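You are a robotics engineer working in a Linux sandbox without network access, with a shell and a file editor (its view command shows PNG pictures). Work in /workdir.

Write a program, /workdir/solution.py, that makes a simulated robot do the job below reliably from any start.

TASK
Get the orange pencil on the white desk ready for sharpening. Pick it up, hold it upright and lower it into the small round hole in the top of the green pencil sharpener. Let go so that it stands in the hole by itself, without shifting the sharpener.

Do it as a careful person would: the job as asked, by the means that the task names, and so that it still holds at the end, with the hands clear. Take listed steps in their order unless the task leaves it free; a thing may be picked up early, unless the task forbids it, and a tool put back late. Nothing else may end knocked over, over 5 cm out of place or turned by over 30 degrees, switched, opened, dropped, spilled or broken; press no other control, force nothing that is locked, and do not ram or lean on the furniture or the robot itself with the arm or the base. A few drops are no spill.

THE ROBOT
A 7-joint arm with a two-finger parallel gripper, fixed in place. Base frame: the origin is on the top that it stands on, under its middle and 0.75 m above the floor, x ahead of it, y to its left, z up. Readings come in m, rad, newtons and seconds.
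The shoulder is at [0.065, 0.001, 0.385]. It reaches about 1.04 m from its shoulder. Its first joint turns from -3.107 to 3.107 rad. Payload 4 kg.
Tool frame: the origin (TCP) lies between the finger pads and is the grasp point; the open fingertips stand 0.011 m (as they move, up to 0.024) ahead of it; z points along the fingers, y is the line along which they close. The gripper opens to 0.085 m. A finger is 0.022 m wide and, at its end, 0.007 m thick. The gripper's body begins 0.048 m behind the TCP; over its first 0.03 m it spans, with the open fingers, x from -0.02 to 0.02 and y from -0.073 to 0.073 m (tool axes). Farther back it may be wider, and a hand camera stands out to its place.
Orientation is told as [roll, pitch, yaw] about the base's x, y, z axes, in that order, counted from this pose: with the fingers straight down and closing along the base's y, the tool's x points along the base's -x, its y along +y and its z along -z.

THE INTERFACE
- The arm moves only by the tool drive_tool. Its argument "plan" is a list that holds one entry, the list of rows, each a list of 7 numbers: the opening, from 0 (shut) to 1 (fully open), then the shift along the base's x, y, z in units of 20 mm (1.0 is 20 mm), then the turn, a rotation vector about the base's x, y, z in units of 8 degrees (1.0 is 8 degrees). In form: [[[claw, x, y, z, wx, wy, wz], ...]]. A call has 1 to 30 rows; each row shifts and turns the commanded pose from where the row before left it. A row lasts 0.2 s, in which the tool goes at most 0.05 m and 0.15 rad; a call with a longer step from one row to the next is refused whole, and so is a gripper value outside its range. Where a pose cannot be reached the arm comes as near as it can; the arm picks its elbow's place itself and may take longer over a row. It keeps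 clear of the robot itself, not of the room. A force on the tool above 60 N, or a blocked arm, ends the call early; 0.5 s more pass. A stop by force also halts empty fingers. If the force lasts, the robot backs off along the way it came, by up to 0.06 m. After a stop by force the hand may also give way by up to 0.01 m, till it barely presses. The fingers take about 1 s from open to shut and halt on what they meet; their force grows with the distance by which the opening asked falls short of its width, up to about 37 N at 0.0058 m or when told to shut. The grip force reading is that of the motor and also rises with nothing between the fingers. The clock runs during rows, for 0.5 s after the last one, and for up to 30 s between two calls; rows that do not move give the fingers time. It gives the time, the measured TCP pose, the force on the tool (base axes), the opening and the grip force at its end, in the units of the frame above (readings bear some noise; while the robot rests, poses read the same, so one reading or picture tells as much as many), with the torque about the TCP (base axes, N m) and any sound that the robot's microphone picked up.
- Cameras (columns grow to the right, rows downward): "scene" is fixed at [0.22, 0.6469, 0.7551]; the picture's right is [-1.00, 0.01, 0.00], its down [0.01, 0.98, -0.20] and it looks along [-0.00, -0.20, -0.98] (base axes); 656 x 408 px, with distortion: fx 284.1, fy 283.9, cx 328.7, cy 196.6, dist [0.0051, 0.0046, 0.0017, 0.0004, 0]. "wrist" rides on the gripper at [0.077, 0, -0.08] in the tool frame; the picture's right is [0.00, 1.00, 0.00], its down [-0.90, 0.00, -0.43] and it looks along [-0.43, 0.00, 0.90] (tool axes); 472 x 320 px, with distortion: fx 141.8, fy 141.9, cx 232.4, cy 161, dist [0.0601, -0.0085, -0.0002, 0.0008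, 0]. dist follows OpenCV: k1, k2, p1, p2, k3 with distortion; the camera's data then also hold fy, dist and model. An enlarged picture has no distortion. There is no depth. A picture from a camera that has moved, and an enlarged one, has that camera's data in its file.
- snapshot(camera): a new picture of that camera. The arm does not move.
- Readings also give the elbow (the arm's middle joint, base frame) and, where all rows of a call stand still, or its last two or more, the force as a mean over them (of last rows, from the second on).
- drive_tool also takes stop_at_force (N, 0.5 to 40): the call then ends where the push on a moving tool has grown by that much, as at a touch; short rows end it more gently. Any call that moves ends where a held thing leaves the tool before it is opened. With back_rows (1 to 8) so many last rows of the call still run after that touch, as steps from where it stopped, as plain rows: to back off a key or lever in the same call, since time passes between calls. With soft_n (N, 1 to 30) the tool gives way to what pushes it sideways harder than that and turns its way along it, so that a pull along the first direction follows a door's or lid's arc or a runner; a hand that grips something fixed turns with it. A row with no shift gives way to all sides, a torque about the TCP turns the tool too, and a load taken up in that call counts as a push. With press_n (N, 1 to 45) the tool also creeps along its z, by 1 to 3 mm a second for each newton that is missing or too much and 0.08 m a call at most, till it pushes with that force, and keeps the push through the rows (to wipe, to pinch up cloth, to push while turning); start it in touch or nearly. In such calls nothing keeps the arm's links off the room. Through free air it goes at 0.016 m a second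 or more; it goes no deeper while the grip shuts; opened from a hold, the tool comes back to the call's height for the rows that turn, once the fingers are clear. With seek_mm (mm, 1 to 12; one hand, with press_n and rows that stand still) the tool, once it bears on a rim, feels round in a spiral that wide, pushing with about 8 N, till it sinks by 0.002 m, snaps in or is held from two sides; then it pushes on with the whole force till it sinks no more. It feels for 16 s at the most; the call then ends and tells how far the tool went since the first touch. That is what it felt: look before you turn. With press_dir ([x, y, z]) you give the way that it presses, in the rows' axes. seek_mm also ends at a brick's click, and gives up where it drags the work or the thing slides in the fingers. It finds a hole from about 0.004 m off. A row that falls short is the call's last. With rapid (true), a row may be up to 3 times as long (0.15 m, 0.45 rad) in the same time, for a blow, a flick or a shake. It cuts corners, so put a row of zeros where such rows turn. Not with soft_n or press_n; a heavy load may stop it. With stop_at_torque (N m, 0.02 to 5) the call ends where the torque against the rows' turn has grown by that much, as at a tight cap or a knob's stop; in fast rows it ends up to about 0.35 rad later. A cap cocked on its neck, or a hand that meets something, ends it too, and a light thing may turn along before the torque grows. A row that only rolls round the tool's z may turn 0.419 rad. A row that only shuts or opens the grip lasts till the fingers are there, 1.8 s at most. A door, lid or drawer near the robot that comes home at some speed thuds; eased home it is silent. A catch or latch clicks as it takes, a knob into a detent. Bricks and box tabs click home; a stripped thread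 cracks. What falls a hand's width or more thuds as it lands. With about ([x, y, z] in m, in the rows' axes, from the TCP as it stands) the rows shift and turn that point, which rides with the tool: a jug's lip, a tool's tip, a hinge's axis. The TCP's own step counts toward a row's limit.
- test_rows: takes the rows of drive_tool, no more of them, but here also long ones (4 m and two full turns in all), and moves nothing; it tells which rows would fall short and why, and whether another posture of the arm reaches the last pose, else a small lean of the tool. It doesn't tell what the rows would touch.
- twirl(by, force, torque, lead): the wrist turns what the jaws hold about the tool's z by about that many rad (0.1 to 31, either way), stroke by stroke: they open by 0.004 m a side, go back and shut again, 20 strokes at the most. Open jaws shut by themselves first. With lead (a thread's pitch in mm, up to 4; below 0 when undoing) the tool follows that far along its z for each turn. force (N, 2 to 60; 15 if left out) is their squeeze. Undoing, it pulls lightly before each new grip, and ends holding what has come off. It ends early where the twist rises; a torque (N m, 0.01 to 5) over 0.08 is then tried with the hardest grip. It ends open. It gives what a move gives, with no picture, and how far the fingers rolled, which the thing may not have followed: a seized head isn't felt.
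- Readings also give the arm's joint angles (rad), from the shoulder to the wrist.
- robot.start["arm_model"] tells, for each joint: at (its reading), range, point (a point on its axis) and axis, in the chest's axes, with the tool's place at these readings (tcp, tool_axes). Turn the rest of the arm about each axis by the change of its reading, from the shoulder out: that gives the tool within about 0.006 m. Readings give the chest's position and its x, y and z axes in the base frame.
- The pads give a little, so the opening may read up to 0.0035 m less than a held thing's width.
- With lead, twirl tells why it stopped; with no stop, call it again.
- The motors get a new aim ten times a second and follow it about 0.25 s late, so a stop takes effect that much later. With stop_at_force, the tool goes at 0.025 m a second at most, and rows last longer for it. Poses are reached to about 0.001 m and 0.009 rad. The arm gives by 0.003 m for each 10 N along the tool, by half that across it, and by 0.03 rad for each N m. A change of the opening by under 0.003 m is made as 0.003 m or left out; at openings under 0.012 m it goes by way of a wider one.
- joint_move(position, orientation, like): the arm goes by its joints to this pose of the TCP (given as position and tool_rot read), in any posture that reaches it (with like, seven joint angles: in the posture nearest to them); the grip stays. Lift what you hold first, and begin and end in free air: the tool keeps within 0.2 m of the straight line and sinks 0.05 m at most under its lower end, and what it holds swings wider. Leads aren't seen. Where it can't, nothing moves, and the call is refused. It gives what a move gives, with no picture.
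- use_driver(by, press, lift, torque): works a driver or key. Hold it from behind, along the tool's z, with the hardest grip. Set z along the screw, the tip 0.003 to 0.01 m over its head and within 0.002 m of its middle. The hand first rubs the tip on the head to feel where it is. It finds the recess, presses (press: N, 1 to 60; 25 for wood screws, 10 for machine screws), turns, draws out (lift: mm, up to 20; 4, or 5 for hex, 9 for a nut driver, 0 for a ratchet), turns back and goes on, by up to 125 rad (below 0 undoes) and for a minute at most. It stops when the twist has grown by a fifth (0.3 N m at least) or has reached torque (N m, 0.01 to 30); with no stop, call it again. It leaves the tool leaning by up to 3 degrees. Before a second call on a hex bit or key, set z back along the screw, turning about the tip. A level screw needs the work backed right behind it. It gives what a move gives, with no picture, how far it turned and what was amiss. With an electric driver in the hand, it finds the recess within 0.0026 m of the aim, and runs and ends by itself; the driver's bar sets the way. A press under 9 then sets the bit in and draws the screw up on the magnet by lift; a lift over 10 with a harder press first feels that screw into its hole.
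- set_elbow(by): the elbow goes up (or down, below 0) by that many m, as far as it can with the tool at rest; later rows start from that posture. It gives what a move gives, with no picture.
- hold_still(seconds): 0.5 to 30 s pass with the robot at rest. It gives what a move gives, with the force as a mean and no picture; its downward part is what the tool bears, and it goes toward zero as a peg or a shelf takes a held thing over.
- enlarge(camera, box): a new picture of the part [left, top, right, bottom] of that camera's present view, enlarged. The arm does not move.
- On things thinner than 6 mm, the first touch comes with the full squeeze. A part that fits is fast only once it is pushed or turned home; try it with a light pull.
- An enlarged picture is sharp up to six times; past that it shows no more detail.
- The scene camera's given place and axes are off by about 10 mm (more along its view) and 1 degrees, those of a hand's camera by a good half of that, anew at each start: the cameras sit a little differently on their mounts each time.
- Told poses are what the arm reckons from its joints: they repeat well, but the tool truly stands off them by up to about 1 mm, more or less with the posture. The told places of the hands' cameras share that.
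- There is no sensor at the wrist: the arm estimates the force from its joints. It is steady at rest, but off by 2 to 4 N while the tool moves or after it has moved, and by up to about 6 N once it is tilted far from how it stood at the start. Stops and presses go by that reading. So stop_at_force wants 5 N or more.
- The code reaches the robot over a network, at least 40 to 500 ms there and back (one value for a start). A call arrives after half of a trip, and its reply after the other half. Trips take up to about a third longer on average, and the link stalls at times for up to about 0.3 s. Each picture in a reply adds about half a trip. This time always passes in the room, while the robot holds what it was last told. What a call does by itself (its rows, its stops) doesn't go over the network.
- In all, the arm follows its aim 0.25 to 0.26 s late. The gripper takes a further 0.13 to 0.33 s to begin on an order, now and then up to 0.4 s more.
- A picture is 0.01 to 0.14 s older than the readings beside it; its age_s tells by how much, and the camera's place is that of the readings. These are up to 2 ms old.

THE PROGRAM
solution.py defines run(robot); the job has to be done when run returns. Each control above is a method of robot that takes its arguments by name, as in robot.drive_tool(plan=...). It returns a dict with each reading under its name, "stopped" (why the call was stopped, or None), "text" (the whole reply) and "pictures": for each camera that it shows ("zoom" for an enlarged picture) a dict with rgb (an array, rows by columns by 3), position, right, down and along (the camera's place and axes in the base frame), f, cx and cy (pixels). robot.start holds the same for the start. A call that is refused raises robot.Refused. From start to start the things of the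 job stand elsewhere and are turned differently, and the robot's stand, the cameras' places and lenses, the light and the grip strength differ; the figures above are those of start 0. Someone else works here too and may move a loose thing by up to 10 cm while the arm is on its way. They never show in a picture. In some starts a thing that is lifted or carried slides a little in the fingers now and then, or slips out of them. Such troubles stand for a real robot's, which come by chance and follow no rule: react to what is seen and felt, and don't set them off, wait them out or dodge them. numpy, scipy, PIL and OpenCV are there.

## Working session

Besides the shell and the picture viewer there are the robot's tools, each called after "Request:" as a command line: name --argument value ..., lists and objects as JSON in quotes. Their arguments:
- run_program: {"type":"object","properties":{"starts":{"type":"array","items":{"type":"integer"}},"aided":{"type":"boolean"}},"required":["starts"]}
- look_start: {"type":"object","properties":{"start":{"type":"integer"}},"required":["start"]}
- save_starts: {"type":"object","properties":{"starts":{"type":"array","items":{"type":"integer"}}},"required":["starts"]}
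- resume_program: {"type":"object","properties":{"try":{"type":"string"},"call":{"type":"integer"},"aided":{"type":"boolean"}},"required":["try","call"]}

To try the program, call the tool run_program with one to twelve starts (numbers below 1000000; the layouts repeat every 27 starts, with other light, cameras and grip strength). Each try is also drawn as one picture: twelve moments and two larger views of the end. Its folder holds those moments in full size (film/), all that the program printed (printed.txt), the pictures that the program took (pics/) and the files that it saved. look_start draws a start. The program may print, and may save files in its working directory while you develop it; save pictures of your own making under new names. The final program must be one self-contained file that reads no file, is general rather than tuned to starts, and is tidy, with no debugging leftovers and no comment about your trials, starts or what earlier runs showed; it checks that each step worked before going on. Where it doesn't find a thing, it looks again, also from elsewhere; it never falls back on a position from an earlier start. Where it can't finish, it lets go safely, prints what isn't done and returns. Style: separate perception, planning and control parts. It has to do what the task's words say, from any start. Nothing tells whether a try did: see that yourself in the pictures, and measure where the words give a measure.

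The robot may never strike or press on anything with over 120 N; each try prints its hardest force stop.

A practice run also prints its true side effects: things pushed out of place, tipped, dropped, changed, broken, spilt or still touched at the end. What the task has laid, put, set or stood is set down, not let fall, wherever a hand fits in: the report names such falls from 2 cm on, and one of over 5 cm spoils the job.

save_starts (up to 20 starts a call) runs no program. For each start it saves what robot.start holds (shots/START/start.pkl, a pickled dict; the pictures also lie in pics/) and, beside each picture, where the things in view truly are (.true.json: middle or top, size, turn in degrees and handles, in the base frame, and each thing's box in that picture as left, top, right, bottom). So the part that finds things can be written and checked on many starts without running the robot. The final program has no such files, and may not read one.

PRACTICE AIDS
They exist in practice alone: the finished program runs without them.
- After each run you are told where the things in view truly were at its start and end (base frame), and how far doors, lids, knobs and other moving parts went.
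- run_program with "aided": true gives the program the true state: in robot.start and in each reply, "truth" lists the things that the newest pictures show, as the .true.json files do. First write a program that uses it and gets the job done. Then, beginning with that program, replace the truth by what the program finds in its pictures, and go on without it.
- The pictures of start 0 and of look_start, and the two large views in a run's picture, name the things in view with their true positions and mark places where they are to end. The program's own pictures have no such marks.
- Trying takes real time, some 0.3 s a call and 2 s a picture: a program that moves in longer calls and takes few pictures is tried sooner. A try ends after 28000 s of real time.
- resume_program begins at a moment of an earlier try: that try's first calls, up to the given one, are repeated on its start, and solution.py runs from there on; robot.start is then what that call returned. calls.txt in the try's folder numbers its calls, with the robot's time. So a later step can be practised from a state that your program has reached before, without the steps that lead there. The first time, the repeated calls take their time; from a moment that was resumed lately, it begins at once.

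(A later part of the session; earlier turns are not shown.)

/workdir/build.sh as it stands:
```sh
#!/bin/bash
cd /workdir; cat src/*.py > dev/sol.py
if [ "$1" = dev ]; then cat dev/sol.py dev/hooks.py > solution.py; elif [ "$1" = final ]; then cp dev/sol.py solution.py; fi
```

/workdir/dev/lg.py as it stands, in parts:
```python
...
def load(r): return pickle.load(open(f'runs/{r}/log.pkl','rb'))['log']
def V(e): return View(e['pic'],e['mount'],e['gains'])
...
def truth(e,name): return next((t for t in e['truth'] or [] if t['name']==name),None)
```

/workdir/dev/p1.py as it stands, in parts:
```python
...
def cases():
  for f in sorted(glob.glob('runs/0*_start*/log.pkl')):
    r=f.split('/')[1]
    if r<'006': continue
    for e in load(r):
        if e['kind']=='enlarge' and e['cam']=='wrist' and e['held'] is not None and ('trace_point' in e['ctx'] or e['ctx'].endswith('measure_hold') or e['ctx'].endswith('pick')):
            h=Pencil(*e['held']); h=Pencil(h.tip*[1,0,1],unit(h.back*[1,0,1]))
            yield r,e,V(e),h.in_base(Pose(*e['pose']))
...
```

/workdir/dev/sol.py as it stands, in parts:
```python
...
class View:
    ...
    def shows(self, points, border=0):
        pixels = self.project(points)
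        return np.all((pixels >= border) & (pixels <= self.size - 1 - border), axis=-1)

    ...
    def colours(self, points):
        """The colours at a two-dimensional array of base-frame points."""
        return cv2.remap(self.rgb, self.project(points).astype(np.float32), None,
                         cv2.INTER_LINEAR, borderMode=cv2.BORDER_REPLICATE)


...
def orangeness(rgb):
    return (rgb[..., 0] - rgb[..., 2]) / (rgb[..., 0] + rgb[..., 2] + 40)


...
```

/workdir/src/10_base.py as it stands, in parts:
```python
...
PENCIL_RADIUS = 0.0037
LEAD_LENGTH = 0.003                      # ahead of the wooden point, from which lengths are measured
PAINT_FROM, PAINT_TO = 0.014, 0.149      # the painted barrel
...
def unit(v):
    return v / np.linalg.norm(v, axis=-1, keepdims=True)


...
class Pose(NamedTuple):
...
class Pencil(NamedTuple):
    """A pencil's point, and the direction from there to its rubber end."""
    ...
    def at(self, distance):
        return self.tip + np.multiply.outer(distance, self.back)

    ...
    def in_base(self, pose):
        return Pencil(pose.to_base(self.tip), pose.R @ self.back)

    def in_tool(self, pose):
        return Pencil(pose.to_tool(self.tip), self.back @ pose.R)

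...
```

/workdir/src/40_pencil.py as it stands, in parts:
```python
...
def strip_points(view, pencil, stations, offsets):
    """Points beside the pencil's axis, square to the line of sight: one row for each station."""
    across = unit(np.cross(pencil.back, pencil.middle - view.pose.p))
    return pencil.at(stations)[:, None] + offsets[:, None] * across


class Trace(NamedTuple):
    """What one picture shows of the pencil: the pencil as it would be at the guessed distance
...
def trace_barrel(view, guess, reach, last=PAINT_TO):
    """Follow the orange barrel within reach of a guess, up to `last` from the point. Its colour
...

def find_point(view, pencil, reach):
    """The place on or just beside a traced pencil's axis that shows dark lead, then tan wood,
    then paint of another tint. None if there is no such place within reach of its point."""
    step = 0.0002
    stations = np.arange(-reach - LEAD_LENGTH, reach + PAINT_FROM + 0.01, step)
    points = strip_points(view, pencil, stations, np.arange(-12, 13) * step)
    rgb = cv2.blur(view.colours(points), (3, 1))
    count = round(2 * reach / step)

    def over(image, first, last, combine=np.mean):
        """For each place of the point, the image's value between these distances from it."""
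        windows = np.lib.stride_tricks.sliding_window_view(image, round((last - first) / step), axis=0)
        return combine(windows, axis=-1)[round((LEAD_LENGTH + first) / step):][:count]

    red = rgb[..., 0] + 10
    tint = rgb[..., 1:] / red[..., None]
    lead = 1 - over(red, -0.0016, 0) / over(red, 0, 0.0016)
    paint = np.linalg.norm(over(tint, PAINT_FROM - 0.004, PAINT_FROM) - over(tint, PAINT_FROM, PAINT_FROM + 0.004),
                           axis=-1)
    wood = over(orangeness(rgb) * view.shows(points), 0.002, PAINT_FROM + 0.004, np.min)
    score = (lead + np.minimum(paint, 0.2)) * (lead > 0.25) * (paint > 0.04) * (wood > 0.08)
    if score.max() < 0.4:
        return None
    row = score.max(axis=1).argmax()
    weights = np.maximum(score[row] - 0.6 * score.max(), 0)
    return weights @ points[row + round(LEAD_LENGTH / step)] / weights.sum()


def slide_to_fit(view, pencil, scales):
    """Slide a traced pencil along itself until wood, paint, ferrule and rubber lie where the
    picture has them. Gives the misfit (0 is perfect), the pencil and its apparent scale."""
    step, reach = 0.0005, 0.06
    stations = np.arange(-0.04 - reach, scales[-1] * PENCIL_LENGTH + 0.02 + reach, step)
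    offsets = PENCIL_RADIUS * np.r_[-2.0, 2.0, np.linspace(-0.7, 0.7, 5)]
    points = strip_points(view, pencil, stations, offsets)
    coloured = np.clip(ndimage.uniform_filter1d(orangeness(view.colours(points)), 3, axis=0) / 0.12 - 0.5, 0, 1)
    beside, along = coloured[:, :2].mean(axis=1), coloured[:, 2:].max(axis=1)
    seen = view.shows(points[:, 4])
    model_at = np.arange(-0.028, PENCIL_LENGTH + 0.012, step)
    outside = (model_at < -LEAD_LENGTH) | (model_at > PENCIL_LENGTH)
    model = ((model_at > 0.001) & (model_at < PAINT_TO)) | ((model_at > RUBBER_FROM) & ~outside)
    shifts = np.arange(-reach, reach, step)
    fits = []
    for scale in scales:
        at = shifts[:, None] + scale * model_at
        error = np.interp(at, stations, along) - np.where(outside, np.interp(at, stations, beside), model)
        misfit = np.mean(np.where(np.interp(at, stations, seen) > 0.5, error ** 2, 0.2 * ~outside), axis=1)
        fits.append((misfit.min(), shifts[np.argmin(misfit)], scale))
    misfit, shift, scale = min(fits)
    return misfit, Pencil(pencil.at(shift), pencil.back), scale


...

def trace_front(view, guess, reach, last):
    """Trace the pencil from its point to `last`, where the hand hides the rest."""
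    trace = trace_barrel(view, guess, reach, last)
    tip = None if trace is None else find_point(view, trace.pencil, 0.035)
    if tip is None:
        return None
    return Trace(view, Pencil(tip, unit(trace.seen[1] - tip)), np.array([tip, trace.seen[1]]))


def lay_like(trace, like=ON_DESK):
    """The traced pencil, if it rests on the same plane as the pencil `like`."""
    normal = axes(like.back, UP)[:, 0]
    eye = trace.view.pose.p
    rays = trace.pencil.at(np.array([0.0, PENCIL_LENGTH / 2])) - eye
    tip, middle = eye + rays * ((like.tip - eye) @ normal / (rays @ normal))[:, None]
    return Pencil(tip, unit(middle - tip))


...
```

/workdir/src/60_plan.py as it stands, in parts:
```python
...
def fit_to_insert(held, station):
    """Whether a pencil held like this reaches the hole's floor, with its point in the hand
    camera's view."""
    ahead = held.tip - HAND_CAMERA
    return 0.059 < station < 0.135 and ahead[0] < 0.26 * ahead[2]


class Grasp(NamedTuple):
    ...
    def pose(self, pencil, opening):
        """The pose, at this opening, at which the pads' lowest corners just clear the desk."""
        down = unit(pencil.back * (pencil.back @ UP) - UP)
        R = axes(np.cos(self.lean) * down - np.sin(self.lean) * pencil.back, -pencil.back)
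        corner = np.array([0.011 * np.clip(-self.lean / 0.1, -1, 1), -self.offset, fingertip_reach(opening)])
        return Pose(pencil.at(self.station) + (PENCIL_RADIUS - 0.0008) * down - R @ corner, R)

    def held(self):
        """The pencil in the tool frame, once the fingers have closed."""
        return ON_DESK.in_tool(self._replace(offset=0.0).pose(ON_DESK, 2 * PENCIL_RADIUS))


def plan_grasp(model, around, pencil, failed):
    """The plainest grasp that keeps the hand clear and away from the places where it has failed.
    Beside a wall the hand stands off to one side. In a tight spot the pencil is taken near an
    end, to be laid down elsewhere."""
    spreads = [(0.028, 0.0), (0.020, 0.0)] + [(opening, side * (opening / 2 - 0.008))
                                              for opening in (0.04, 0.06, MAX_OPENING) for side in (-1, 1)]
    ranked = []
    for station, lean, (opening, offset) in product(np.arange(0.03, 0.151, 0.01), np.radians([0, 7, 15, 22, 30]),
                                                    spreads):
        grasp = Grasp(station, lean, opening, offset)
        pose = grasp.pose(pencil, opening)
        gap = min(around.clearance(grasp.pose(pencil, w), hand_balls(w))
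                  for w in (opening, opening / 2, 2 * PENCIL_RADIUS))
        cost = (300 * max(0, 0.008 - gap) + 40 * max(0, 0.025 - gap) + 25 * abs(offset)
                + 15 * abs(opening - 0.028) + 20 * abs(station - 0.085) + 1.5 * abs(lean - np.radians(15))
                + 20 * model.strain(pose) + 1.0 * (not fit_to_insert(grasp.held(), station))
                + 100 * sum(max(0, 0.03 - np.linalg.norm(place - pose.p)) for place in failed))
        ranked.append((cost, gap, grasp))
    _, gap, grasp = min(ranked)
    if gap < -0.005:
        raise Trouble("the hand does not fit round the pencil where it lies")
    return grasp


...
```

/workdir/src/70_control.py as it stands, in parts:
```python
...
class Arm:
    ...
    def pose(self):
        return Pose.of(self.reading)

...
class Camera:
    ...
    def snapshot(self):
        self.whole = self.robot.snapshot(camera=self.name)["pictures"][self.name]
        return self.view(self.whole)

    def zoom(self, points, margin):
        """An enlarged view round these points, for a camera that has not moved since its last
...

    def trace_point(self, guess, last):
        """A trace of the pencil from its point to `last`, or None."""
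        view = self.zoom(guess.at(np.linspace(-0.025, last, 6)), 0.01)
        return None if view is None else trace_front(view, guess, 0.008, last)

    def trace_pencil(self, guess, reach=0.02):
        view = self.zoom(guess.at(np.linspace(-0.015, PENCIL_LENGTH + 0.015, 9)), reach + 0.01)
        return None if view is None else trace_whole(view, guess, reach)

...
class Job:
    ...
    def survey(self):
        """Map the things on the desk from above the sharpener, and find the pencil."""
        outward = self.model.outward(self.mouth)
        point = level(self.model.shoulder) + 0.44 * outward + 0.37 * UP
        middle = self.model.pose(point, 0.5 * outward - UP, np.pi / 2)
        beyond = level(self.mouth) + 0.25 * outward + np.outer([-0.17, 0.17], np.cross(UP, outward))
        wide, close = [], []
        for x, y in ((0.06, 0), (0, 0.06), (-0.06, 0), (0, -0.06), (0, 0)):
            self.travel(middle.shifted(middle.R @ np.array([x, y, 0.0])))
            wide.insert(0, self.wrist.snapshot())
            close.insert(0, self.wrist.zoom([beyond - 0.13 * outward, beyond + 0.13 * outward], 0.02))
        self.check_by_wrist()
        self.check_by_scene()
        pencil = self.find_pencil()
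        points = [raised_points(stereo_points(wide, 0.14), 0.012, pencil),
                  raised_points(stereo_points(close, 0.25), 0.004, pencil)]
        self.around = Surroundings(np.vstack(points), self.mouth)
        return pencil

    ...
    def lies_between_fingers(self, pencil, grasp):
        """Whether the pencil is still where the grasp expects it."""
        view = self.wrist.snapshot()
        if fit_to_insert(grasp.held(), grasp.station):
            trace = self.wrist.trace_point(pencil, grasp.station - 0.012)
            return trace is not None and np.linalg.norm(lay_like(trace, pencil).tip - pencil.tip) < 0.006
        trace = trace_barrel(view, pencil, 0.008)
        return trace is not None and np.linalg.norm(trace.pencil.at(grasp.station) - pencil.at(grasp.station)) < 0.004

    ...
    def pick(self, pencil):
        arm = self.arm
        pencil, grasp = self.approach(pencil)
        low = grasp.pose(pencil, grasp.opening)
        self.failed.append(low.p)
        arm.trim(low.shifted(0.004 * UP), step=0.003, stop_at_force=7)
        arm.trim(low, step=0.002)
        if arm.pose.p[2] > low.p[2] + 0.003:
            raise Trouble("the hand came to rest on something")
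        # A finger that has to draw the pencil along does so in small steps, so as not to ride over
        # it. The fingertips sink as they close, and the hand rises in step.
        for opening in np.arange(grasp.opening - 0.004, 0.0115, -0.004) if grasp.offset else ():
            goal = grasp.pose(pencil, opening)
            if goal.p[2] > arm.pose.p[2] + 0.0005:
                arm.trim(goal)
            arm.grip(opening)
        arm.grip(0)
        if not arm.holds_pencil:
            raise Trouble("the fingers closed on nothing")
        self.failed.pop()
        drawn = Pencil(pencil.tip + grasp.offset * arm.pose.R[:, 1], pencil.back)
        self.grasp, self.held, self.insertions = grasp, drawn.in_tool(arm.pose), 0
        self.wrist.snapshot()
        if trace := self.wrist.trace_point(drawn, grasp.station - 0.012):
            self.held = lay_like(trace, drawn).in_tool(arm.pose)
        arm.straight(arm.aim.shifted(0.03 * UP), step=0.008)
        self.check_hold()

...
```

```bash
cd /workdir && python - <<'E'
p='src/40_pencil.py'; s=open(p).read()
old=s[s.index("def find_point("):s.index("def slide_to_fit(")]
new='''def find_point(view, pencil, reach):
    """The place on or just beside a pencil's supposed axis that shows dark lead, then even tan
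    wood, then paint of another tint. None if there is no such place within reach of its point."""
    step = 0.0002
    stations = np.arange(-reach - LEAD_LENGTH, reach + PAINT_FROM + 0.01, step)
    points = strip_points(view, pencil, stations, np.arange(-0.007, 0.007, step))
    rgb = cv2.blur(view.colours(points), (3, 1))
    count = round(2 * reach / step)

    def over(image, first, last, combine=np.mean):
        """For each place of the point, the image's value between these distances from it."""
        windows = np.lib.stride_tricks.sliding_window_view(image, round((last - first) / step), axis=0)
        return combine(windows, axis=-1)[round((LEAD_LENGTH + first) / step):][:count]

    red = rgb[..., 0] + 10
    tint = rgb[..., 1:] / red[..., None]
    lead = over(red, -0.0022, -0.0006) < 0.65 * over(red, 0.003, 0.012)
    wood = over(orangeness(rgb) * view.shows(points), 0.002, 0.012, np.min) > 0.17
    paint = np.linalg.norm(over(tint, PAINT_FROM - 0.004, PAINT_FROM) - over(tint, PAINT_FROM, PAINT_FROM + 0.004),
                           axis=-1) > 0.04
    contrast = 1 - over(red, -0.0016, 0) / over(red, 0, 0.0016)
    score = (contrast - 2 * over(tint, 0.003, 0.012, np.std).sum(axis=-1)) * (lead & wood & paint)
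    if score.max() < 0.27:
        return None
    row = score.max(axis=1).argmax()
    weights = np.maximum(score[row] - 0.6 * score.max(), 0)
    return weights @ points[row + round(LEAD_LENGTH / step)] / weights.sum()


'''
s=s.replace(old,new)
old=s[s.index("def trace_front("):s.index("def lay_like(")]
new='''def trace_front(view, guess, station):
    """Trace the pencil from its point to `station`, where it passes between the pads."""
    tip = find_point(view, guess, 0.035)
    if tip is None:
        return None
    return Trace(view, Pencil(tip, unit(guess.at(station) - tip)), np.array([tip, guess.at(station)]))


'''
s=s.replace(old,new)
open(p,'w').write(s)

p='src/70_control.py'; s=open(p).read()
old=s[s.index("    def trace_point(self, guess, last):"):s.index("    def trace_pencil(self")]
new='''    def trace_point(self, guess, station):
        """A trace of the pencil's front in a new picture, or None."""
        self.snapshot()
        view = self.zoom(guess.at(np.linspace(-0.035, 0.05, 6)), 0.01)
        return None if view is None else trace_front(view, guess, station)

'''
s=s.replace(old,new)
s=s.replace('''        view = self.wrist.snapshot()
        if fit_to_insert(grasp.held(), grasp.station):
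            trace = self.wrist.trace_point(pencil, grasp.station - 0.012)
            return trace is not None and np.linalg.norm(lay_like(trace, pencil).tip - pencil.tip) < 0.006
        trace = trace_barrel(view, pencil, 0.008)
''','''        trace = self.wrist.trace_point(pencil, grasp.station)
        if trace is not None:
            return np.linalg.norm(lay_like(trace, pencil).tip - pencil.tip) < 0.006
        trace = trace_barrel(self.wrist.snapshot(), pencil, 0.008)
''')
s=s.replace('''        drawn = Pencil(pencil.tip + grasp.offset * arm.pose.R[:, 1], pencil.back)
        self.grasp, self.held, self.insertions = grasp, drawn.in_tool(arm.pose), 0
        self.wrist.snapshot()
        if trace := self.wrist.trace_point(drawn, grasp.station - 0.012):
            self.held = lay_like(trace, drawn).in_tool(arm.pose)
''','''        tip, back = pencil.in_tool(arm.pose)
        self.grasp, self.held, self.insertions = grasp, Pencil(tip * [1, 0, 1], unit(back * [1, 0, 1])), 0
        if trace := self.wrist.trace_point(self.held.in_base(arm.pose), grasp.station):
            self.held = lay_like(trace, pencil).in_tool(arm.pose)
''')
s=s.replace('''        self.wrist.snapshot()
        trace = self.wrist.trace_point(guess, self.station - 0.012)
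''','''        trace = self.wrist.trace_point(guess, self.station)
''')
open(p,'w').write(s)

p='src/60_plan.py'; s=open(p).read()
s=s.replace("(PENCIL_RADIUS - 0.0008) * down","(PENCIL_RADIUS - 0.0003) * down")
s=s.replace("+ 1.5 * abs(lean - np.radians(15))\n","+ (6 * lean if offset else 1.5 * abs(lean - np.radians(15)))\n")
open(p,'w').write(s)
E
./build.sh dev; cat > dev/p2.py <<'E'
from p1 import *
n=0
for r,e,v,G in cases():
    t=find_point(v,G,.035); n+=1
    d=None if t is None else 1000*(t-G.tip)@Pose(*e['pose']).R
    if d is None or np.linalg.norm(d)>3: print(r,e['n'],d)
print(n)
# lying pencils seen from low down
for f in sorted(glob.glob('runs/0*_start*/log.pkl')):
    r=f.split('/')[1]
    if r<'006': continue
    for e in load(r):
        if e['kind']=='enlarge' and e['ctx'].endswith('lies_between_fingers/trace_point') and truth(e,'pencil'):
            t=truth(e,'pencil'); a=np.radians(t['yaw']); b=-np.array([np.cos(a),np.sin(a),0]); c=np.array(t['centre']); c[2]=.0037; T=Pencil(c-.086*b,b)
            p=find_point(V(e),T,.035)
            if p is None or np.linalg.norm(p-T.tip)>.004: print('lying',r,e['n'],None if p is None else 1000*(p-T.tip),V(e).shows(T.tip))
E
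python dev/p2.py
```

```text
006_start15 153 [-8.94  0.65 -1.08]
006_start15 161 [-9.33  0.79 -1.12]
006_start15 236 [-3.87 -0.28 -1.02]
006_start15 240 [-3.29 -0.29 -0.87]
006_start4 65 [-2.7   1.14 -0.74]
006_start5 61 [-5.75  0.76 -2.31]
006_start5 65 [-5.18  0.49 -2.12]
006_start5 69 [-3.69  0.72 -1.54]
007_start6 81 [-6.2  -0.51  0.03]
011_start11 240 [2.9  0.57 0.78]
011_start18 94 [31.2  -0.18 -0.22]
70
lying 008_start15 61 None False
lying 011_start11 205 None False
lying 011_start16 120 None False
```

```bash
cd /workdir && python - <<'E'
p='src/70_control.py'; s=open(p).read()
s=s.replace('''        trace = self.wrist.trace_point(pencil, grasp.station)
        if trace is not None:
            return np.linalg.norm(lay_like(trace, pencil).tip - pencil.tip) < 0.006
''','''        if fit_to_insert(grasp.held(), grasp.station):
            trace = self.wrist.trace_point(pencil, grasp.station)
            return trace is not None and np.linalg.norm(lay_like(trace, pencil).tip - pencil.tip) < 0.006
''')
open(p,'w').write(s)
E
./build.sh dev
```

```text
(no output)
```

Request:
run_program --starts '[28,31,32,34,36,37,40,41,44,46,48,49]' --aided true

```text
start 28: the program ran to its end; ended at 96 s after 108 calls; force stops 0; side effects: none; picture: runs/012_start28/film.png
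truly, at the start (base frame, m): pencil middle [0.402, 0.496, 0.004], turned -140.0 degrees; sharpener hole top [0.3, 0.371, 0.085], turned 45.0 degrees; paper floor lamp middle [0.552, -0.155, 0.105], turned -45.0 degrees; sharpener crank middle [0.259, 0.33, 0.122], turned to 0.0 degrees (shut 0.0, open 360.0); pencil sharpener middle [0.3, 0.371, 0.063], turned -135.0 degrees
truly, at the end (base frame, m): pencil middle [0.3, 0.361, 0.17], turned 84.0 degrees; sharpener hole top [0.3, 0.371, 0.085], turned 45.0 degrees; sharpener crank middle [0.259, 0.33, 0.122], turned to -0.0 degrees (shut 0.0, open 360.0); pencil sharpener middle [0.3, 0.371, 0.063], turned -135.0 degrees; shavings drawer middle [0.275, 0.397, 0.028], slid to 0.0 (shut 0.0, open 0.052); banded card bundle middle [0.631, 0.465, 0.025], turned -143.0 degrees; banded card bundle middle [0.607, 0.497, 0.025], turned -143.0 degrees; banded card bundle middle [0.583, 0.529, 0.025], turned -143.0 degrees; card tray middle [0.608, 0.495, 0.025], turned -143.0 degrees; banded card bundle middle [0.559, 0.561, 0.025], turned -143.0 degrees; eraser middle [0.389, 0.601, 0.006], turned -115.0 degrees
truly, parts that move: sharpener crank turns from 0 (shut) to 360 (open) degrees: 0 at the start, 0 to 0 on the way, -0 at the end; shavings drawer slides from 0 (shut) to 52 (open) mm: 0 at the start, 0 to 0 on the way, 0 at the end
















































































































































































































































































































































































































































































































































































































































































































































































































































































































































































































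






































































































































































































































































































































































































































































































































































































































































































































































































































































































































































































































































































































































































































































































































































































































































































































































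SUMMARY None

start 31: the program ran to its end; ended at 411 s after 362 calls; force stops 0; side effects: none; picture: runs/012_start31/film.png
truly, at the start (base frame, m): pencil middle [0.399, 0.63, 0.004], turned 138.0 degrees; sharpener hole top [0.265, 0.336, 0.085], turned 45.0 degrees; sharpener crank middle [0.223, 0.294, 0.122], turned to 0.0 degrees (shut 0.0, open 360.0); pencil sharpener middle [0.265, 0.336, 0.063], turned -135.0 degrees; shavings drawer middle [0.239, 0.362, 0.028], slid to 0.0 (shut 0.0, open 0.052)
truly, at the end (base frame, m): pencil middle [0.35, 0.471, 0.004], turned -11.0 degrees; sharpener hole top [0.265, 0.336, 0.085], turned 45.0 degrees; eraser middle [0.353, 0.566, 0.006], turned -115.0 degrees; pencil sharpener middle [0.265, 0.336, 0.063], turned -135.0 degrees; shavings drawer middle [0.239, 0.362, 0.028], slid to 0.0 (shut 0.0, open 0.052); sharpener crank middle [0.223, 0.294, 0.122], turned to 0.0 degrees (shut 0.0, open 360.0); banded card bundle middle [0.523, 0.525, 0.025], turned -143.0 degrees; banded card bundle middle [0.547, 0.493, 0.025], turned -143.0 degrees; banded card bundle middle [0.571, 0.461, 0.025], turned -143.0 degrees; card tray middle [0.573, 0.46, 0.025], turned -143.0 degrees; banded card bundle middle [0.596, 0.429, 0.025], turned -143.0 degrees; studded box middle [0.595, 0.751, 0.078], turned -135.0 degrees
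truly, parts that move: sharpener crank turns from 0 (shut) to 360 (open) degrees: 0 at the start, 0 to 0 on the way, 0 at the end; shavings drawer slides from 0 (shut) to 52 (open) mm: 0 at the start, 0 to 0 on the way, 0 at the end






















































































































































































































































































































































































































































































































































































































































































































































































































































































































































































































































































































































































































































































































































































































































































































































































































































































































































































































































































































































































































































































































































































































































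




































SUMMARY ['the sharpener has been moved', 'the sharpener has been moved', 'the sharpener has been moved', 'the sharpener has been moved', 'the sharpener has been moved', 'the sharpener has been moved', 'the sharpener has been moved', 'the sharpener has been moved', 'the sharpener has been moved']

start 32: the program ran to its end; ended at 123 s after 97 calls; force stops 0; side effects: none; picture: runs/012_start32/film.png
truly, at the start (base frame, m): pencil middle [0.381, 0.658, 0.004], turned 115.0 degrees; sharpener hole top [0.265, 0.336, 0.085], turned 45.0 degrees; sharpener crank middle [0.223, 0.294, 0.122], turned to 0.0 degrees (shut 0.0, open 360.0); pencil sharpener middle [0.265, 0.336, 0.063], turned -135.0 degrees; shavings drawer middle [0.239, 0.362, 0.028], slid to 0.0 (shut 0.0, open 0.052)
truly, at the end (base frame, m): pencil middle [0.259, 0.335, 0.171], turned 20.0 degrees; sharpener hole top [0.265, 0.336, 0.085], turned 45.0 degrees; sharpener crank middle [0.223, 0.294, 0.122], turned to -0.0 degrees (shut 0.0, open 360.0); pencil sharpener middle [0.265, 0.336, 0.063], turned -135.0 degrees; shavings drawer middle [0.239, 0.362, 0.028], slid to 0.0 (shut 0.0, open 0.052); eraser middle [0.354, 0.566, 0.006], turned -115.0 degrees
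truly, parts that move: sharpener crank turns from 0 (shut) to 360 (open) degrees: 0 at the start, 0 to 0 on the way, -0 at the end; shavings drawer slides from 0 (shut) to 52 (open) mm: 0 at the start, 0 to 0 on the way, 0 at the end





















































































































































































































































































































































































































































































































































































































































































































































































































































































































































































































































































































































































































































































































































































































































































































































































































































































































































































































































































































































































































































































































































































































































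

































































































































































































































































































































SUMMARY None

start 34: the program ran to its end; ended at 131 s after 99 calls; force stops 0; side effects: none; picture: runs/012_start34/film.png
truly, at the start (base frame, m): pencil middle [0.367, 0.421, 0.004], turned -19.0 degrees; sharpener hole top [0.194, 0.336, 0.085], turned 45.0 degrees; sharpener crank middle [0.153, 0.294, 0.122], turned to 0.0 degrees (shut 0.0, open 360.0); pencil sharpener middle [0.194, 0.336, 0.063], turned -135.0 degrees; shavings drawer middle [0.169, 0.362, 0.028], slid to 0.0 (shut 0.0, open 0.052); eraser middle [0.283, 0.566, 0.006], turned -115.0 degrees; banded card bundle middle [0.453, 0.525, 0.025], turned -143.0 degrees; banded card bundle middle [0.477, 0.493, 0.025], turned -143.0 degrees; banded card bundle middle [0.501, 0.461, 0.025], turned -143.0 degrees; card tray middle [0.502, 0.46, 0.025], turned -143.0 degrees; banded card bundle middle [0.525, 0.429, 0.025], turned -143.0 degrees; paper carton lid middle [0.513, 0.753, 0.342], turned -135.0 degrees; paper carton middle [0.513, 0.753, 0.258], turned -135.0 degrees
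truly, at the end (base frame, m): pencil middle [0.188, 0.336, 0.171], turned 0.0 degrees; sharpener hole top [0.194, 0.336, 0.085], turned 45.0 degrees; sharpener crank middle [0.153, 0.294, 0.122], turned to -0.0 degrees (shut 0.0, open 360.0); pencil sharpener middle [0.194, 0.336, 0.063], turned -135.0 degrees; shavings drawer middle [0.169, 0.362, 0.028], slid to 0.0 (shut 0.0, open 0.052); banded card bundle middle [0.525, 0.429, 0.025], turned -143.0 degrees; banded card bundle middle [0.501, 0.461, 0.025], turned -143.0 degrees; banded card bundle middle [0.477, 0.493, 0.025], turned -143.0 degrees; card tray middle [0.502, 0.46, 0.025], turned -143.0 degrees; banded card bundle middle [0.453, 0.525, 0.025], turned -143.0 degrees
truly, parts that move: sharpener crank turns from 0 (shut) to 360 (open) degrees: 0 at the start, 0 to 0 on the way, -0 at the end; shavings drawer slides from 0 (shut) to 52 (open) mm: 0 at the start, 0 to 0 on the way, 0 at the end








































































































































































































































































































































































































































































































































































































































































































































































































































































































































































































































































































































































































































































































































































































































































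














































































































































































































































































































































































































































































































































































































































































































































































































































































































































































































































































































SUMMARY None

start 36: the program ran to its end; ended at 92 s after 94 calls; force stops 0; side effects: none; picture: runs/012_start36/film.png
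truly, at the start (base frame, m): pencil middle [0.324, 0.682, 0.004], turned 140.0 degrees; sharpener hole top [0.23, 0.371, 0.085], turned 45.0 degrees; paper floor lamp middle [0.481, -0.155, 0.105], turned -45.0 degrees; sharpener crank middle [0.188, 0.33, 0.122], turned to 0.0 degrees (shut 0.0, open 360.0); banded card bundle middle [0.56, 0.465, 0.025], turned -143.0 degrees; pencil sharpener middle [0.23, 0.371, 0.063], turned -135.0 degrees; banded card bundle middle [0.536, 0.497, 0.025], turned -143.0 degrees; card tray middle [0.537, 0.495, 0.025], turned -143.0 degrees; banded card bundle middle [0.512, 0.529, 0.025], turned -143.0 degrees
truly, at the end (base frame, m): pencil middle [0.224, 0.37, 0.171], turned 16.0 degrees; sharpener hole top [0.23, 0.371, 0.085], turned 45.0 degrees; sharpener crank middle [0.188, 0.33, 0.122], turned to 0.0 degrees (shut 0.0, open 360.0); pencil sharpener middle [0.23, 0.371, 0.063], turned -135.0 degrees; shavings drawer middle [0.204, 0.397, 0.028], slid to 0.0 (shut 0.0, open 0.052); banded card bundle middle [0.56, 0.465, 0.025], turned -143.0 degrees; banded card bundle middle [0.536, 0.497, 0.025], turned -143.0 degrees; banded card bundle middle [0.512, 0.529, 0.025], turned -143.0 degrees; card tray middle [0.537, 0.495, 0.025], turned -143.0 degrees; banded card bundle middle [0.488, 0.561, 0.025], turned -143.0 degrees; eraser middle [0.318, 0.601, 0.006], turned -115.0 degrees
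truly, parts that move: sharpener crank turns from 0 (shut) to 360 (open) degrees: 0 at the start, 0 to 0 on the way, 0 at the end; shavings drawer slides from 0 (shut) to 52 (open) mm: 0 at the start, 0 to 0 on the way, 0 at the end; desk left drawer slides from 0 (shut) to 320 (open) mm: 0 at the start, 0 to 0 on the way, 0 at the end













































































































































































































































































































































































































































































































































































































































































































































































































































































































































































































































































































































































































































































































































































































































































































































































































































































































































































































































































































































































































































































































































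









































































































































































































































































































































































































































SUMMARY None

start 37: the program ran to its end; ended at 135 s after 122 calls; force stops 0; side effects: none; picture: runs/012_start37/film.png
truly, at the start (base frame, m): pencil middle [0.319, 0.661, 0.004], turned 136.0 degrees; sharpener hole top [0.194, 0.336, 0.085], turned 45.0 degrees; sharpener crank middle [0.153, 0.294, 0.122], turned to 0.0 degrees (shut 0.0, open 360.0); pencil sharpener middle [0.194, 0.336, 0.063], turned -135.0 degrees; shavings drawer middle [0.169, 0.362, 0.028], slid to 0.0 (shut 0.0, open 0.052); eraser middle [0.283, 0.566, 0.006], turned -115.0 degrees
truly, at the end (base frame, m): pencil middle [0.19, 0.332, 0.171], turned 51.0 degrees; sharpener hole top [0.194, 0.336, 0.085], turned 45.0 degrees; sharpener crank middle [0.153, 0.294, 0.122], turned to -0.0 degrees (shut 0.0, open 360.0); pencil sharpener middle [0.194, 0.336, 0.063], turned -135.0 degrees; shavings drawer middle [0.169, 0.362, 0.028], slid to 0.0 (shut 0.0, open 0.052); eraser middle [0.283, 0.566, 0.006], turned -115.0 degrees
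truly, parts that move: sharpener crank turns from 0 (shut) to 360 (open) degrees: 0 at the start, 0 to 0 on the way, -0 at the end; shavings drawer slides from 0 (shut) to 52 (open) mm: 0 at the start, 0 to 0 on the way, 0 at the end





















































































































































































































































































































































































































































































































































































































































































































































































































































































































































































































































































































































































































































































































































































































































































































































































































































































































































































































































































































































































































































































































































































































































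

































































































































































































































































































































SUMMARY None

start 40: the program ran to its end; ended at 105 s after 100 calls; force stops 0; side effects: none; picture: runs/012_start40/film.png
truly, at the start (base frame, m): pencil middle [0.44, 0.495, 0.004], turned -66.0 degrees; sharpener hole top [0.265, 0.407, 0.085], turned 45.0 degrees; sharpener crank middle [0.223, 0.365, 0.122], turned to 0.0 degrees (shut 0.0, open 360.0); pencil sharpener middle [0.265, 0.407, 0.063], turned -135.0 degrees; shavings drawer middle [0.239, 0.432, 0.028], slid to 0.0 (shut 0.0, open 0.052); eraser middle [0.353, 0.636, 0.006], turned -115.0 degrees; banded card bundle middle [0.523, 0.596, 0.025], turned -143.0 degrees; banded card bundle middle [0.547, 0.564, 0.025], turned -143.0 degrees; banded card bundle middle [0.571, 0.532, 0.025], turned -143.0 degrees
truly, at the end (base frame, m): pencil middle [0.268, 0.404, 0.171], turned 136.0 degrees; sharpener hole top [0.265, 0.407, 0.085], turned 45.0 degrees; sharpener crank middle [0.223, 0.365, 0.122], turned to 0.0 degrees (shut 0.0, open 360.0); pencil sharpener middle [0.265, 0.407, 0.063], turned -135.0 degrees; shavings drawer middle [0.239, 0.432, 0.028], slid to 0.0 (shut 0.0, open 0.052); eraser middle [0.353, 0.636, 0.006], turned -115.0 degrees
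truly, parts that move: sharpener crank turns from 0 (shut) to 360 (open) degrees: 0 at the start, 0 to 0 on the way, 0 at the end; shavings drawer slides from 0 (shut) to 52 (open) mm: 0 at the start, 0 to 0 on the way, 0 at the end






















































































































































































































































































































































































































































































































































































































































































































































































































































































































































































































































































































































































































































































































































































































































































































































































































































































































































































































































































































































































































































































































































































































































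
































































































































































































































































































































SUMMARY None

start 41: the program ran to its end; ended at 153 s after 105 calls; force stops 0; side effects: none; picture: runs/012_start41/film.png
truly, at the start (base frame, m): pencil middle [0.426, 0.409, 0.004], turned -83.0 degrees; sharpener hole top [0.265, 0.336, 0.085], turned 45.0 degrees; paper floor lamp middle [0.516, -0.191, 0.105], turned -45.0 degrees; sharpener crank middle [0.223, 0.294, 0.122], turned to 0.0 degrees (shut 0.0, open 360.0); pencil sharpener middle [0.265, 0.336, 0.063], turned -135.0 degrees; banded card bundle middle [0.596, 0.429, 0.025], turned -143.0 degrees; banded card bundle middle [0.571, 0.461, 0.025], turned -143.0 degrees; shavings drawer middle [0.239, 0.362, 0.028], slid to 0.0 (shut 0.0, open 0.052); card tray middle [0.573, 0.46, 0.025], turned -143.0 degrees
truly, at the end (base frame, m): pencil middle [0.262, 0.333, 0.171], turned 52.0 degrees; sharpener hole top [0.265, 0.336, 0.085], turned 45.0 degrees; sharpener crank middle [0.223, 0.294, 0.122], turned to 0.0 degrees (shut 0.0, open 360.0); pencil sharpener middle [0.265, 0.336, 0.063], turned -135.0 degrees; shavings drawer middle [0.239, 0.362, 0.028], slid to 0.0 (shut 0.0, open 0.052); eraser middle [0.353, 0.566, 0.006], turned -115.0 degrees
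truly, parts that move: sharpener crank turns from 0 (shut) to 360 (open) degrees: 0 at the start, 0 to 0 on the way, 0 at the end; shavings drawer slides from 0 (shut) to 52 (open) mm: 0 at the start, 0 to 0 on the way, 0 at the end






















































































































































































































































































































































































































































































































































































































































































































































































































































































































































































































































































































































































































































































































































































































































































































































































































































































































































































































































































































































































































































































































































































































































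
































































































































































































































































































































SUMMARY None

start 44: the program ran to its end; ended at 96 s after 94 calls; force stops 0; side effects: none; picture: runs/012_start44/film.png
truly, at the start (base frame, m): pencil middle [0.375, 0.441, 0.004], turned 177.0 degrees; sharpener hole top [0.23, 0.371, 0.085], turned 45.0 degrees; sharpener crank middle [0.188, 0.33, 0.122], turned to 0.0 degrees (shut 0.0, open 360.0); pencil sharpener middle [0.23, 0.371, 0.063], turned -135.0 degrees; shavings drawer middle [0.204, 0.397, 0.028], slid to 0.0 (shut 0.0, open 0.052); eraser middle [0.318, 0.601, 0.006], turned -115.0 degrees
truly, at the end (base frame, m): pencil middle [0.223, 0.37, 0.171], turned 13.0 degrees; sharpener hole top [0.23, 0.371, 0.085], turned 45.0 degrees; sharpener crank middle [0.188, 0.33, 0.122], turned to -0.0 degrees (shut 0.0, open 360.0); pencil sharpener middle [0.23, 0.371, 0.063], turned -135.0 degrees; shavings drawer middle [0.204, 0.397, 0.028], slid to 0.0 (shut 0.0, open 0.052); banded card bundle middle [0.56, 0.465, 0.025], turned -143.0 degrees; banded card bundle middle [0.536, 0.497, 0.025], turned -143.0 degrees; banded card bundle middle [0.512, 0.529, 0.025], turned -143.0 degrees; card tray middle [0.537, 0.495, 0.025], turned -143.0 degrees; banded card bundle middle [0.488, 0.56, 0.025], turned -143.0 degrees; eraser middle [0.318, 0.601, 0.006], turned -115.0 degrees
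truly, parts that move: sharpener crank turns from 0 (shut) to 360 (open) degrees: 0 at the start, 0 to 0 on the way, -0 at the end; shavings drawer slides from 0 (shut) to 52 (open) mm: 0 at the start, 0 to 0 on the way, 0 at the end





















































































































































































































































































































































































































































































































































































































































































































































































































































































































































































































































































































































































































































































































































































































































































































































































































































































































































































































































































































































































































































































































































































































































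

































































































































































































































































































































SUMMARY None

start 46: the program ran to its end; ended at 109 s after 115 calls; force stops 0; side effects: none; picture: runs/012_start46/film.png
truly, at the start (base frame, m): pencil middle [0.382, 0.442, 0.004], turned 154.0 degrees; sharpener hole top [0.23, 0.371, 0.085], turned 45.0 degrees; sharpener crank middle [0.188, 0.33, 0.122], turned to 0.0 degrees (shut 0.0, open 360.0); pencil sharpener middle [0.23, 0.371, 0.063], turned -135.0 degrees; banded card bundle middle [0.56, 0.465, 0.025], turned -143.0 degrees; banded card bundle middle [0.536, 0.497, 0.025], turned -143.0 degrees; card tray middle [0.537, 0.495, 0.025], turned -143.0 degrees; banded card bundle middle [0.512, 0.529, 0.025], turned -143.0 degrees; shavings drawer middle [0.204, 0.397, 0.028], slid to 0.0 (shut 0.0, open 0.052); banded card bundle middle [0.488, 0.561, 0.025], turned -143.0 degrees
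truly, at the end (base frame, m): pencil middle [0.236, 0.37, 0.171], turned 166.0 degrees; sharpener hole top [0.23, 0.371, 0.085], turned 45.0 degrees; sharpener crank middle [0.188, 0.33, 0.122], turned to 0.0 degrees (shut 0.0, open 360.0); pencil sharpener middle [0.23, 0.371, 0.063], turned -135.0 degrees; shavings drawer middle [0.204, 0.397, 0.028], slid to 0.0 (shut 0.0, open 0.052); banded card bundle middle [0.56, 0.465, 0.025], turned -143.0 degrees; banded card bundle middle [0.536, 0.497, 0.025], turned -143.0 degrees; banded card bundle middle [0.512, 0.529, 0.025], turned -143.0 degrees; card tray middle [0.537, 0.495, 0.025], turned -143.0 degrees; banded card bundle middle [0.488, 0.561, 0.025], turned -143.0 degrees
truly, parts that move: sharpener crank turns from 0 (shut) to 360 (open) degrees: 0 at the start, 0 to 0 on the way, 0 at the end; shavings drawer slides from 0 (shut) to 52 (open) mm: 0 at the start, 0 to 0 on the way, 0 at the end












































































































































































































































































































































































































































































































































































































































































































































































































































































































































































































































































































































































































































































































































































































































































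










































































































































































































































































































































































































































































































































































































































































































































































































































































































































































































































































































SUMMARY None

start 48: the program ran to its end; ended at 98 s after 113 calls; force stops 0; side effects: none; picture: runs/012_start48/film.png
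truly, at the start (base frame, m): pencil middle [0.379, 0.666, 0.004], turned 127.0 degrees; sharpener hole top [0.23, 0.371, 0.085], turned 45.0 degrees; sharpener crank middle [0.188, 0.33, 0.122], turned to 0.0 degrees (shut 0.0, open 360.0); pencil sharpener middle [0.23, 0.371, 0.063], turned -135.0 degrees; shavings drawer middle [0.204, 0.397, 0.028], slid to 0.0 (shut 0.0, open 0.052); eraser middle [0.318, 0.601, 0.006], turned -115.0 degrees
truly, at the end (base frame, m): pencil middle [0.219, 0.371, 0.17], turned 0.0 degrees; sharpener hole top [0.23, 0.371, 0.085], turned 45.0 degrees; sharpener crank middle [0.188, 0.33, 0.122], turned to -0.0 degrees (shut 0.0, open 360.0); pencil sharpener middle [0.23, 0.371, 0.063], turned -135.0 degrees; shavings drawer middle [0.204, 0.397, 0.028], slid to 0.0 (shut 0.0, open 0.052); banded card bundle middle [0.56, 0.465, 0.025], turned -143.0 degrees; banded card bundle middle [0.536, 0.497, 0.025], turned -143.0 degrees; banded card bundle middle [0.512, 0.529, 0.025], turned -143.0 degrees; card tray middle [0.537, 0.495, 0.025], turned -143.0 degrees; banded card bundle middle [0.488, 0.561, 0.025], turned -143.0 degrees; eraser middle [0.318, 0.601, 0.006], turned -115.0 degrees
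truly, parts that move: sharpener crank turns from 0 (shut) to 360 (open) degrees: 0 at the start, 0 to 0 on the way, -0 at the end; shavings drawer slides from 0 (shut) to 52 (open) mm: 0 at the start, 0 to 0 on the way, 0 at the end





















































































































































































































































































































































































































































































































































































































































































































































































































































































































































































































































































































































































































































































































































































































































































































































































































































































































































































































































































































































































































































































































































































































































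

































































































































































































































































































































SUMMARY None

start 49: the program ran to its end; ended at 101 s after 97 calls; force stops 0; side effects: none; picture: runs/012_start49/film.png
truly, at the start (base frame, m): pencil middle [0.301, 0.679, 0.004], turned 62.0 degrees; sharpener hole top [0.23, 0.371, 0.085], turned 45.0 degrees; sharpener crank middle [0.188, 0.33, 0.122], turned to 0.0 degrees (shut 0.0, open 360.0); pencil sharpener middle [0.23, 0.371, 0.063], turned -135.0 degrees; banded card bundle middle [0.56, 0.465, 0.025], turned -143.0 degrees; banded card bundle middle [0.536, 0.497, 0.025], turned -143.0 degrees; card tray middle [0.537, 0.495, 0.025], turned -143.0 degrees; banded card bundle middle [0.512, 0.529, 0.025], turned -143.0 degrees; shavings drawer middle [0.204, 0.397, 0.028], slid to 0.0 (shut 0.0, open 0.052); banded card bundle middle [0.488, 0.561, 0.025], turned -143.0 degrees
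truly, at the end (base frame, m): pencil middle [0.227, 0.369, 0.171], turned 42.0 degrees; sharpener hole top [0.23, 0.371, 0.085], turned 45.0 degrees; sharpener crank middle [0.188, 0.33, 0.122], turned to 0.0 degrees (shut 0.0, open 360.0); pencil sharpener middle [0.23, 0.371, 0.063], turned -135.0 degrees; shavings drawer middle [0.204, 0.397, 0.028], slid to 0.0 (shut 0.0, open 0.052); eraser middle [0.318, 0.601, 0.006], turned -115.0 degrees
truly, parts that move: sharpener crank turns from 0 (shut) to 360 (open) degrees: 0 at the start, 0 to 0 on the way, 0 at the end; shavings drawer slides from 0 (shut) to 52 (open) mm: 0 at the start, 0 to 0 on the way, 0 at the end














































































































































































































































































































































































































































































































































































































































































































































































































































































































































































































































































































































































































































































































































































































































































































































































































































































































































































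








































































































































































































































































































































































































































































































































































































































































































































































































SUMMARY None
```

```bash
cd /workdir; grep -v '^  #\|^$' runs/012_start31/printed.txt | sed -e 's/ mid \[[^]]*\]//g' | cut -c1-200 | head -50
```

```text
* calibrate_hand_camera miss 0.47
* calibrate mount [ 4.5  3.5 -5.2  7.7 -7.6  7. ] mouth [264.9 335.  125.3]
* check_by_wrist [0.4 0.3 0. ]
* check_by_scene True
* find_pencil tip [333.5 687.5   3.7] back [ 748.2 -663.5   -0. ]TRUE [0.399, 0.63, 0.004] yaw 138.0 tilt 0 z [0.0, 0.008]
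* plan_grasp st 0.060 lean 0 w 0.040 off -0.012 gap 0.0070
* check_by_scene True
* lies_between_fingers True
* approach tip [333.3 687.3   3.7] back [ 750.3 -661.1   -0. ]TRUE [0.399, 0.63, 0.004] yaw 138.0 tilt 0 z [0.0, 0.008]
* pick held tip [58.2 -0.5 20.8] back [-1000.      7.9    -0. ] | base tip [326.3 676.5  33.9] back [ 755.  -655.7   -2. ] | tip-mouth [ 61.4 341.5 -91.4] TRUE [0.391, 0.62, 0.034] yaw 139.0 tilt 39 z
* lay_down 
* check_by_wrist [0.5 0.4 0. ]
* check_by_scene True
* find_pencil tip [435.6 453.9   3.7] back [-982.3  187.4   -0. ]TRUE [0.35, 0.471, 0.004] yaw -11.0 tilt 36 z [-0.002, 0.009]
* plan_grasp st 0.110 lean 15 w 0.028 off 0.000 gap 0.0202
* TROUBLE in ['pick', 'approach', 'check_by_scene', 'sharpener_moved'] the sharpener has been moved
A step failed: the sharpener has been moved.
* TROUBLE in ['survey', 'check_by_wrist', 'sharpener_moved'] the sharpener has been moved
A step failed: the sharpener has been moved.
* check_by_wrist [-0.6 -0.  -0.1]
* check_by_scene True
* find_pencil tip [435.7 453.9   3.7] back [-982.3  187.4    0. ]TRUE [0.35, 0.471, 0.004] yaw -11.0 tilt 36 z [-0.002, 0.009]
* plan_grasp st 0.110 lean 15 w 0.028 off 0.000 gap 0.0228
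* TROUBLE in ['pick', 'approach', 'check_by_scene', 'sharpener_moved'] the sharpener has been moved
A step failed: the sharpener has been moved.
* TROUBLE in ['survey', 'check_by_wrist', 'sharpener_moved'] the sharpener has been moved
A step failed: the sharpener has been moved.
* check_by_wrist [-0.3  0.  -0.1]
* check_by_scene True
* find_pencil tip [435.8 453.8   3.7] back [-982.3  187.4   -0. ]TRUE [0.35, 0.471, 0.004] yaw -11.0 tilt 36 z [-0.002, 0.009]
* plan_grasp st 0.100 lean 15 w 0.028 off 0.000 gap 0.0193
* TROUBLE in ['pick', 'approach', 'check_by_scene', 'sharpener_moved'] the sharpener has been moved
A step failed: the sharpener has been moved.
* TROUBLE in ['survey', 'check_by_wrist', 'sharpener_moved'] the sharpener has been moved
A step failed: the sharpener has been moved.
* check_by_wrist [-0.1  0.3 -0.1]
* check_by_scene True
* find_pencil tip [435.7 453.9   3.7] back [-982.3  187.4    0. ]TRUE [0.35, 0.471, 0.004] yaw -11.0 tilt 36 z [-0.002, 0.009]
* plan_grasp st 0.110 lean 15 w 0.028 off 0.000 gap 0.0202
* TROUBLE in ['pick', 'approach', 'check_by_scene', 'sharpener_moved'] the sharpener has been moved
A step failed: the sharpener has been moved.
* TROUBLE in ['survey', 'check_by_wrist', 'sharpener_moved'] the sharpener has been moved
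A step failed: the sharpener has been moved.
* check_by_wrist [-0.4  0.2 -0.1]
* check_by_scene True
* find_pencil tip [436.6 453.8   3.7] back [-982.4  186.5   -0. ]TRUE [0.35, 0.471, 0.004] yaw -11.0 tilt 36 z [-0.002, 0.009]
* plan_grasp st 0.110 lean 15 w 0.028 off 0.000 gap 0.0202
* TROUBLE in ['pick', 'approach', 'check_by_scene', 'sharpener_moved'] the sharpener has been moved
A step failed: the sharpener has been moved.
Not done: the pencil is not standing in the sharpener.
```

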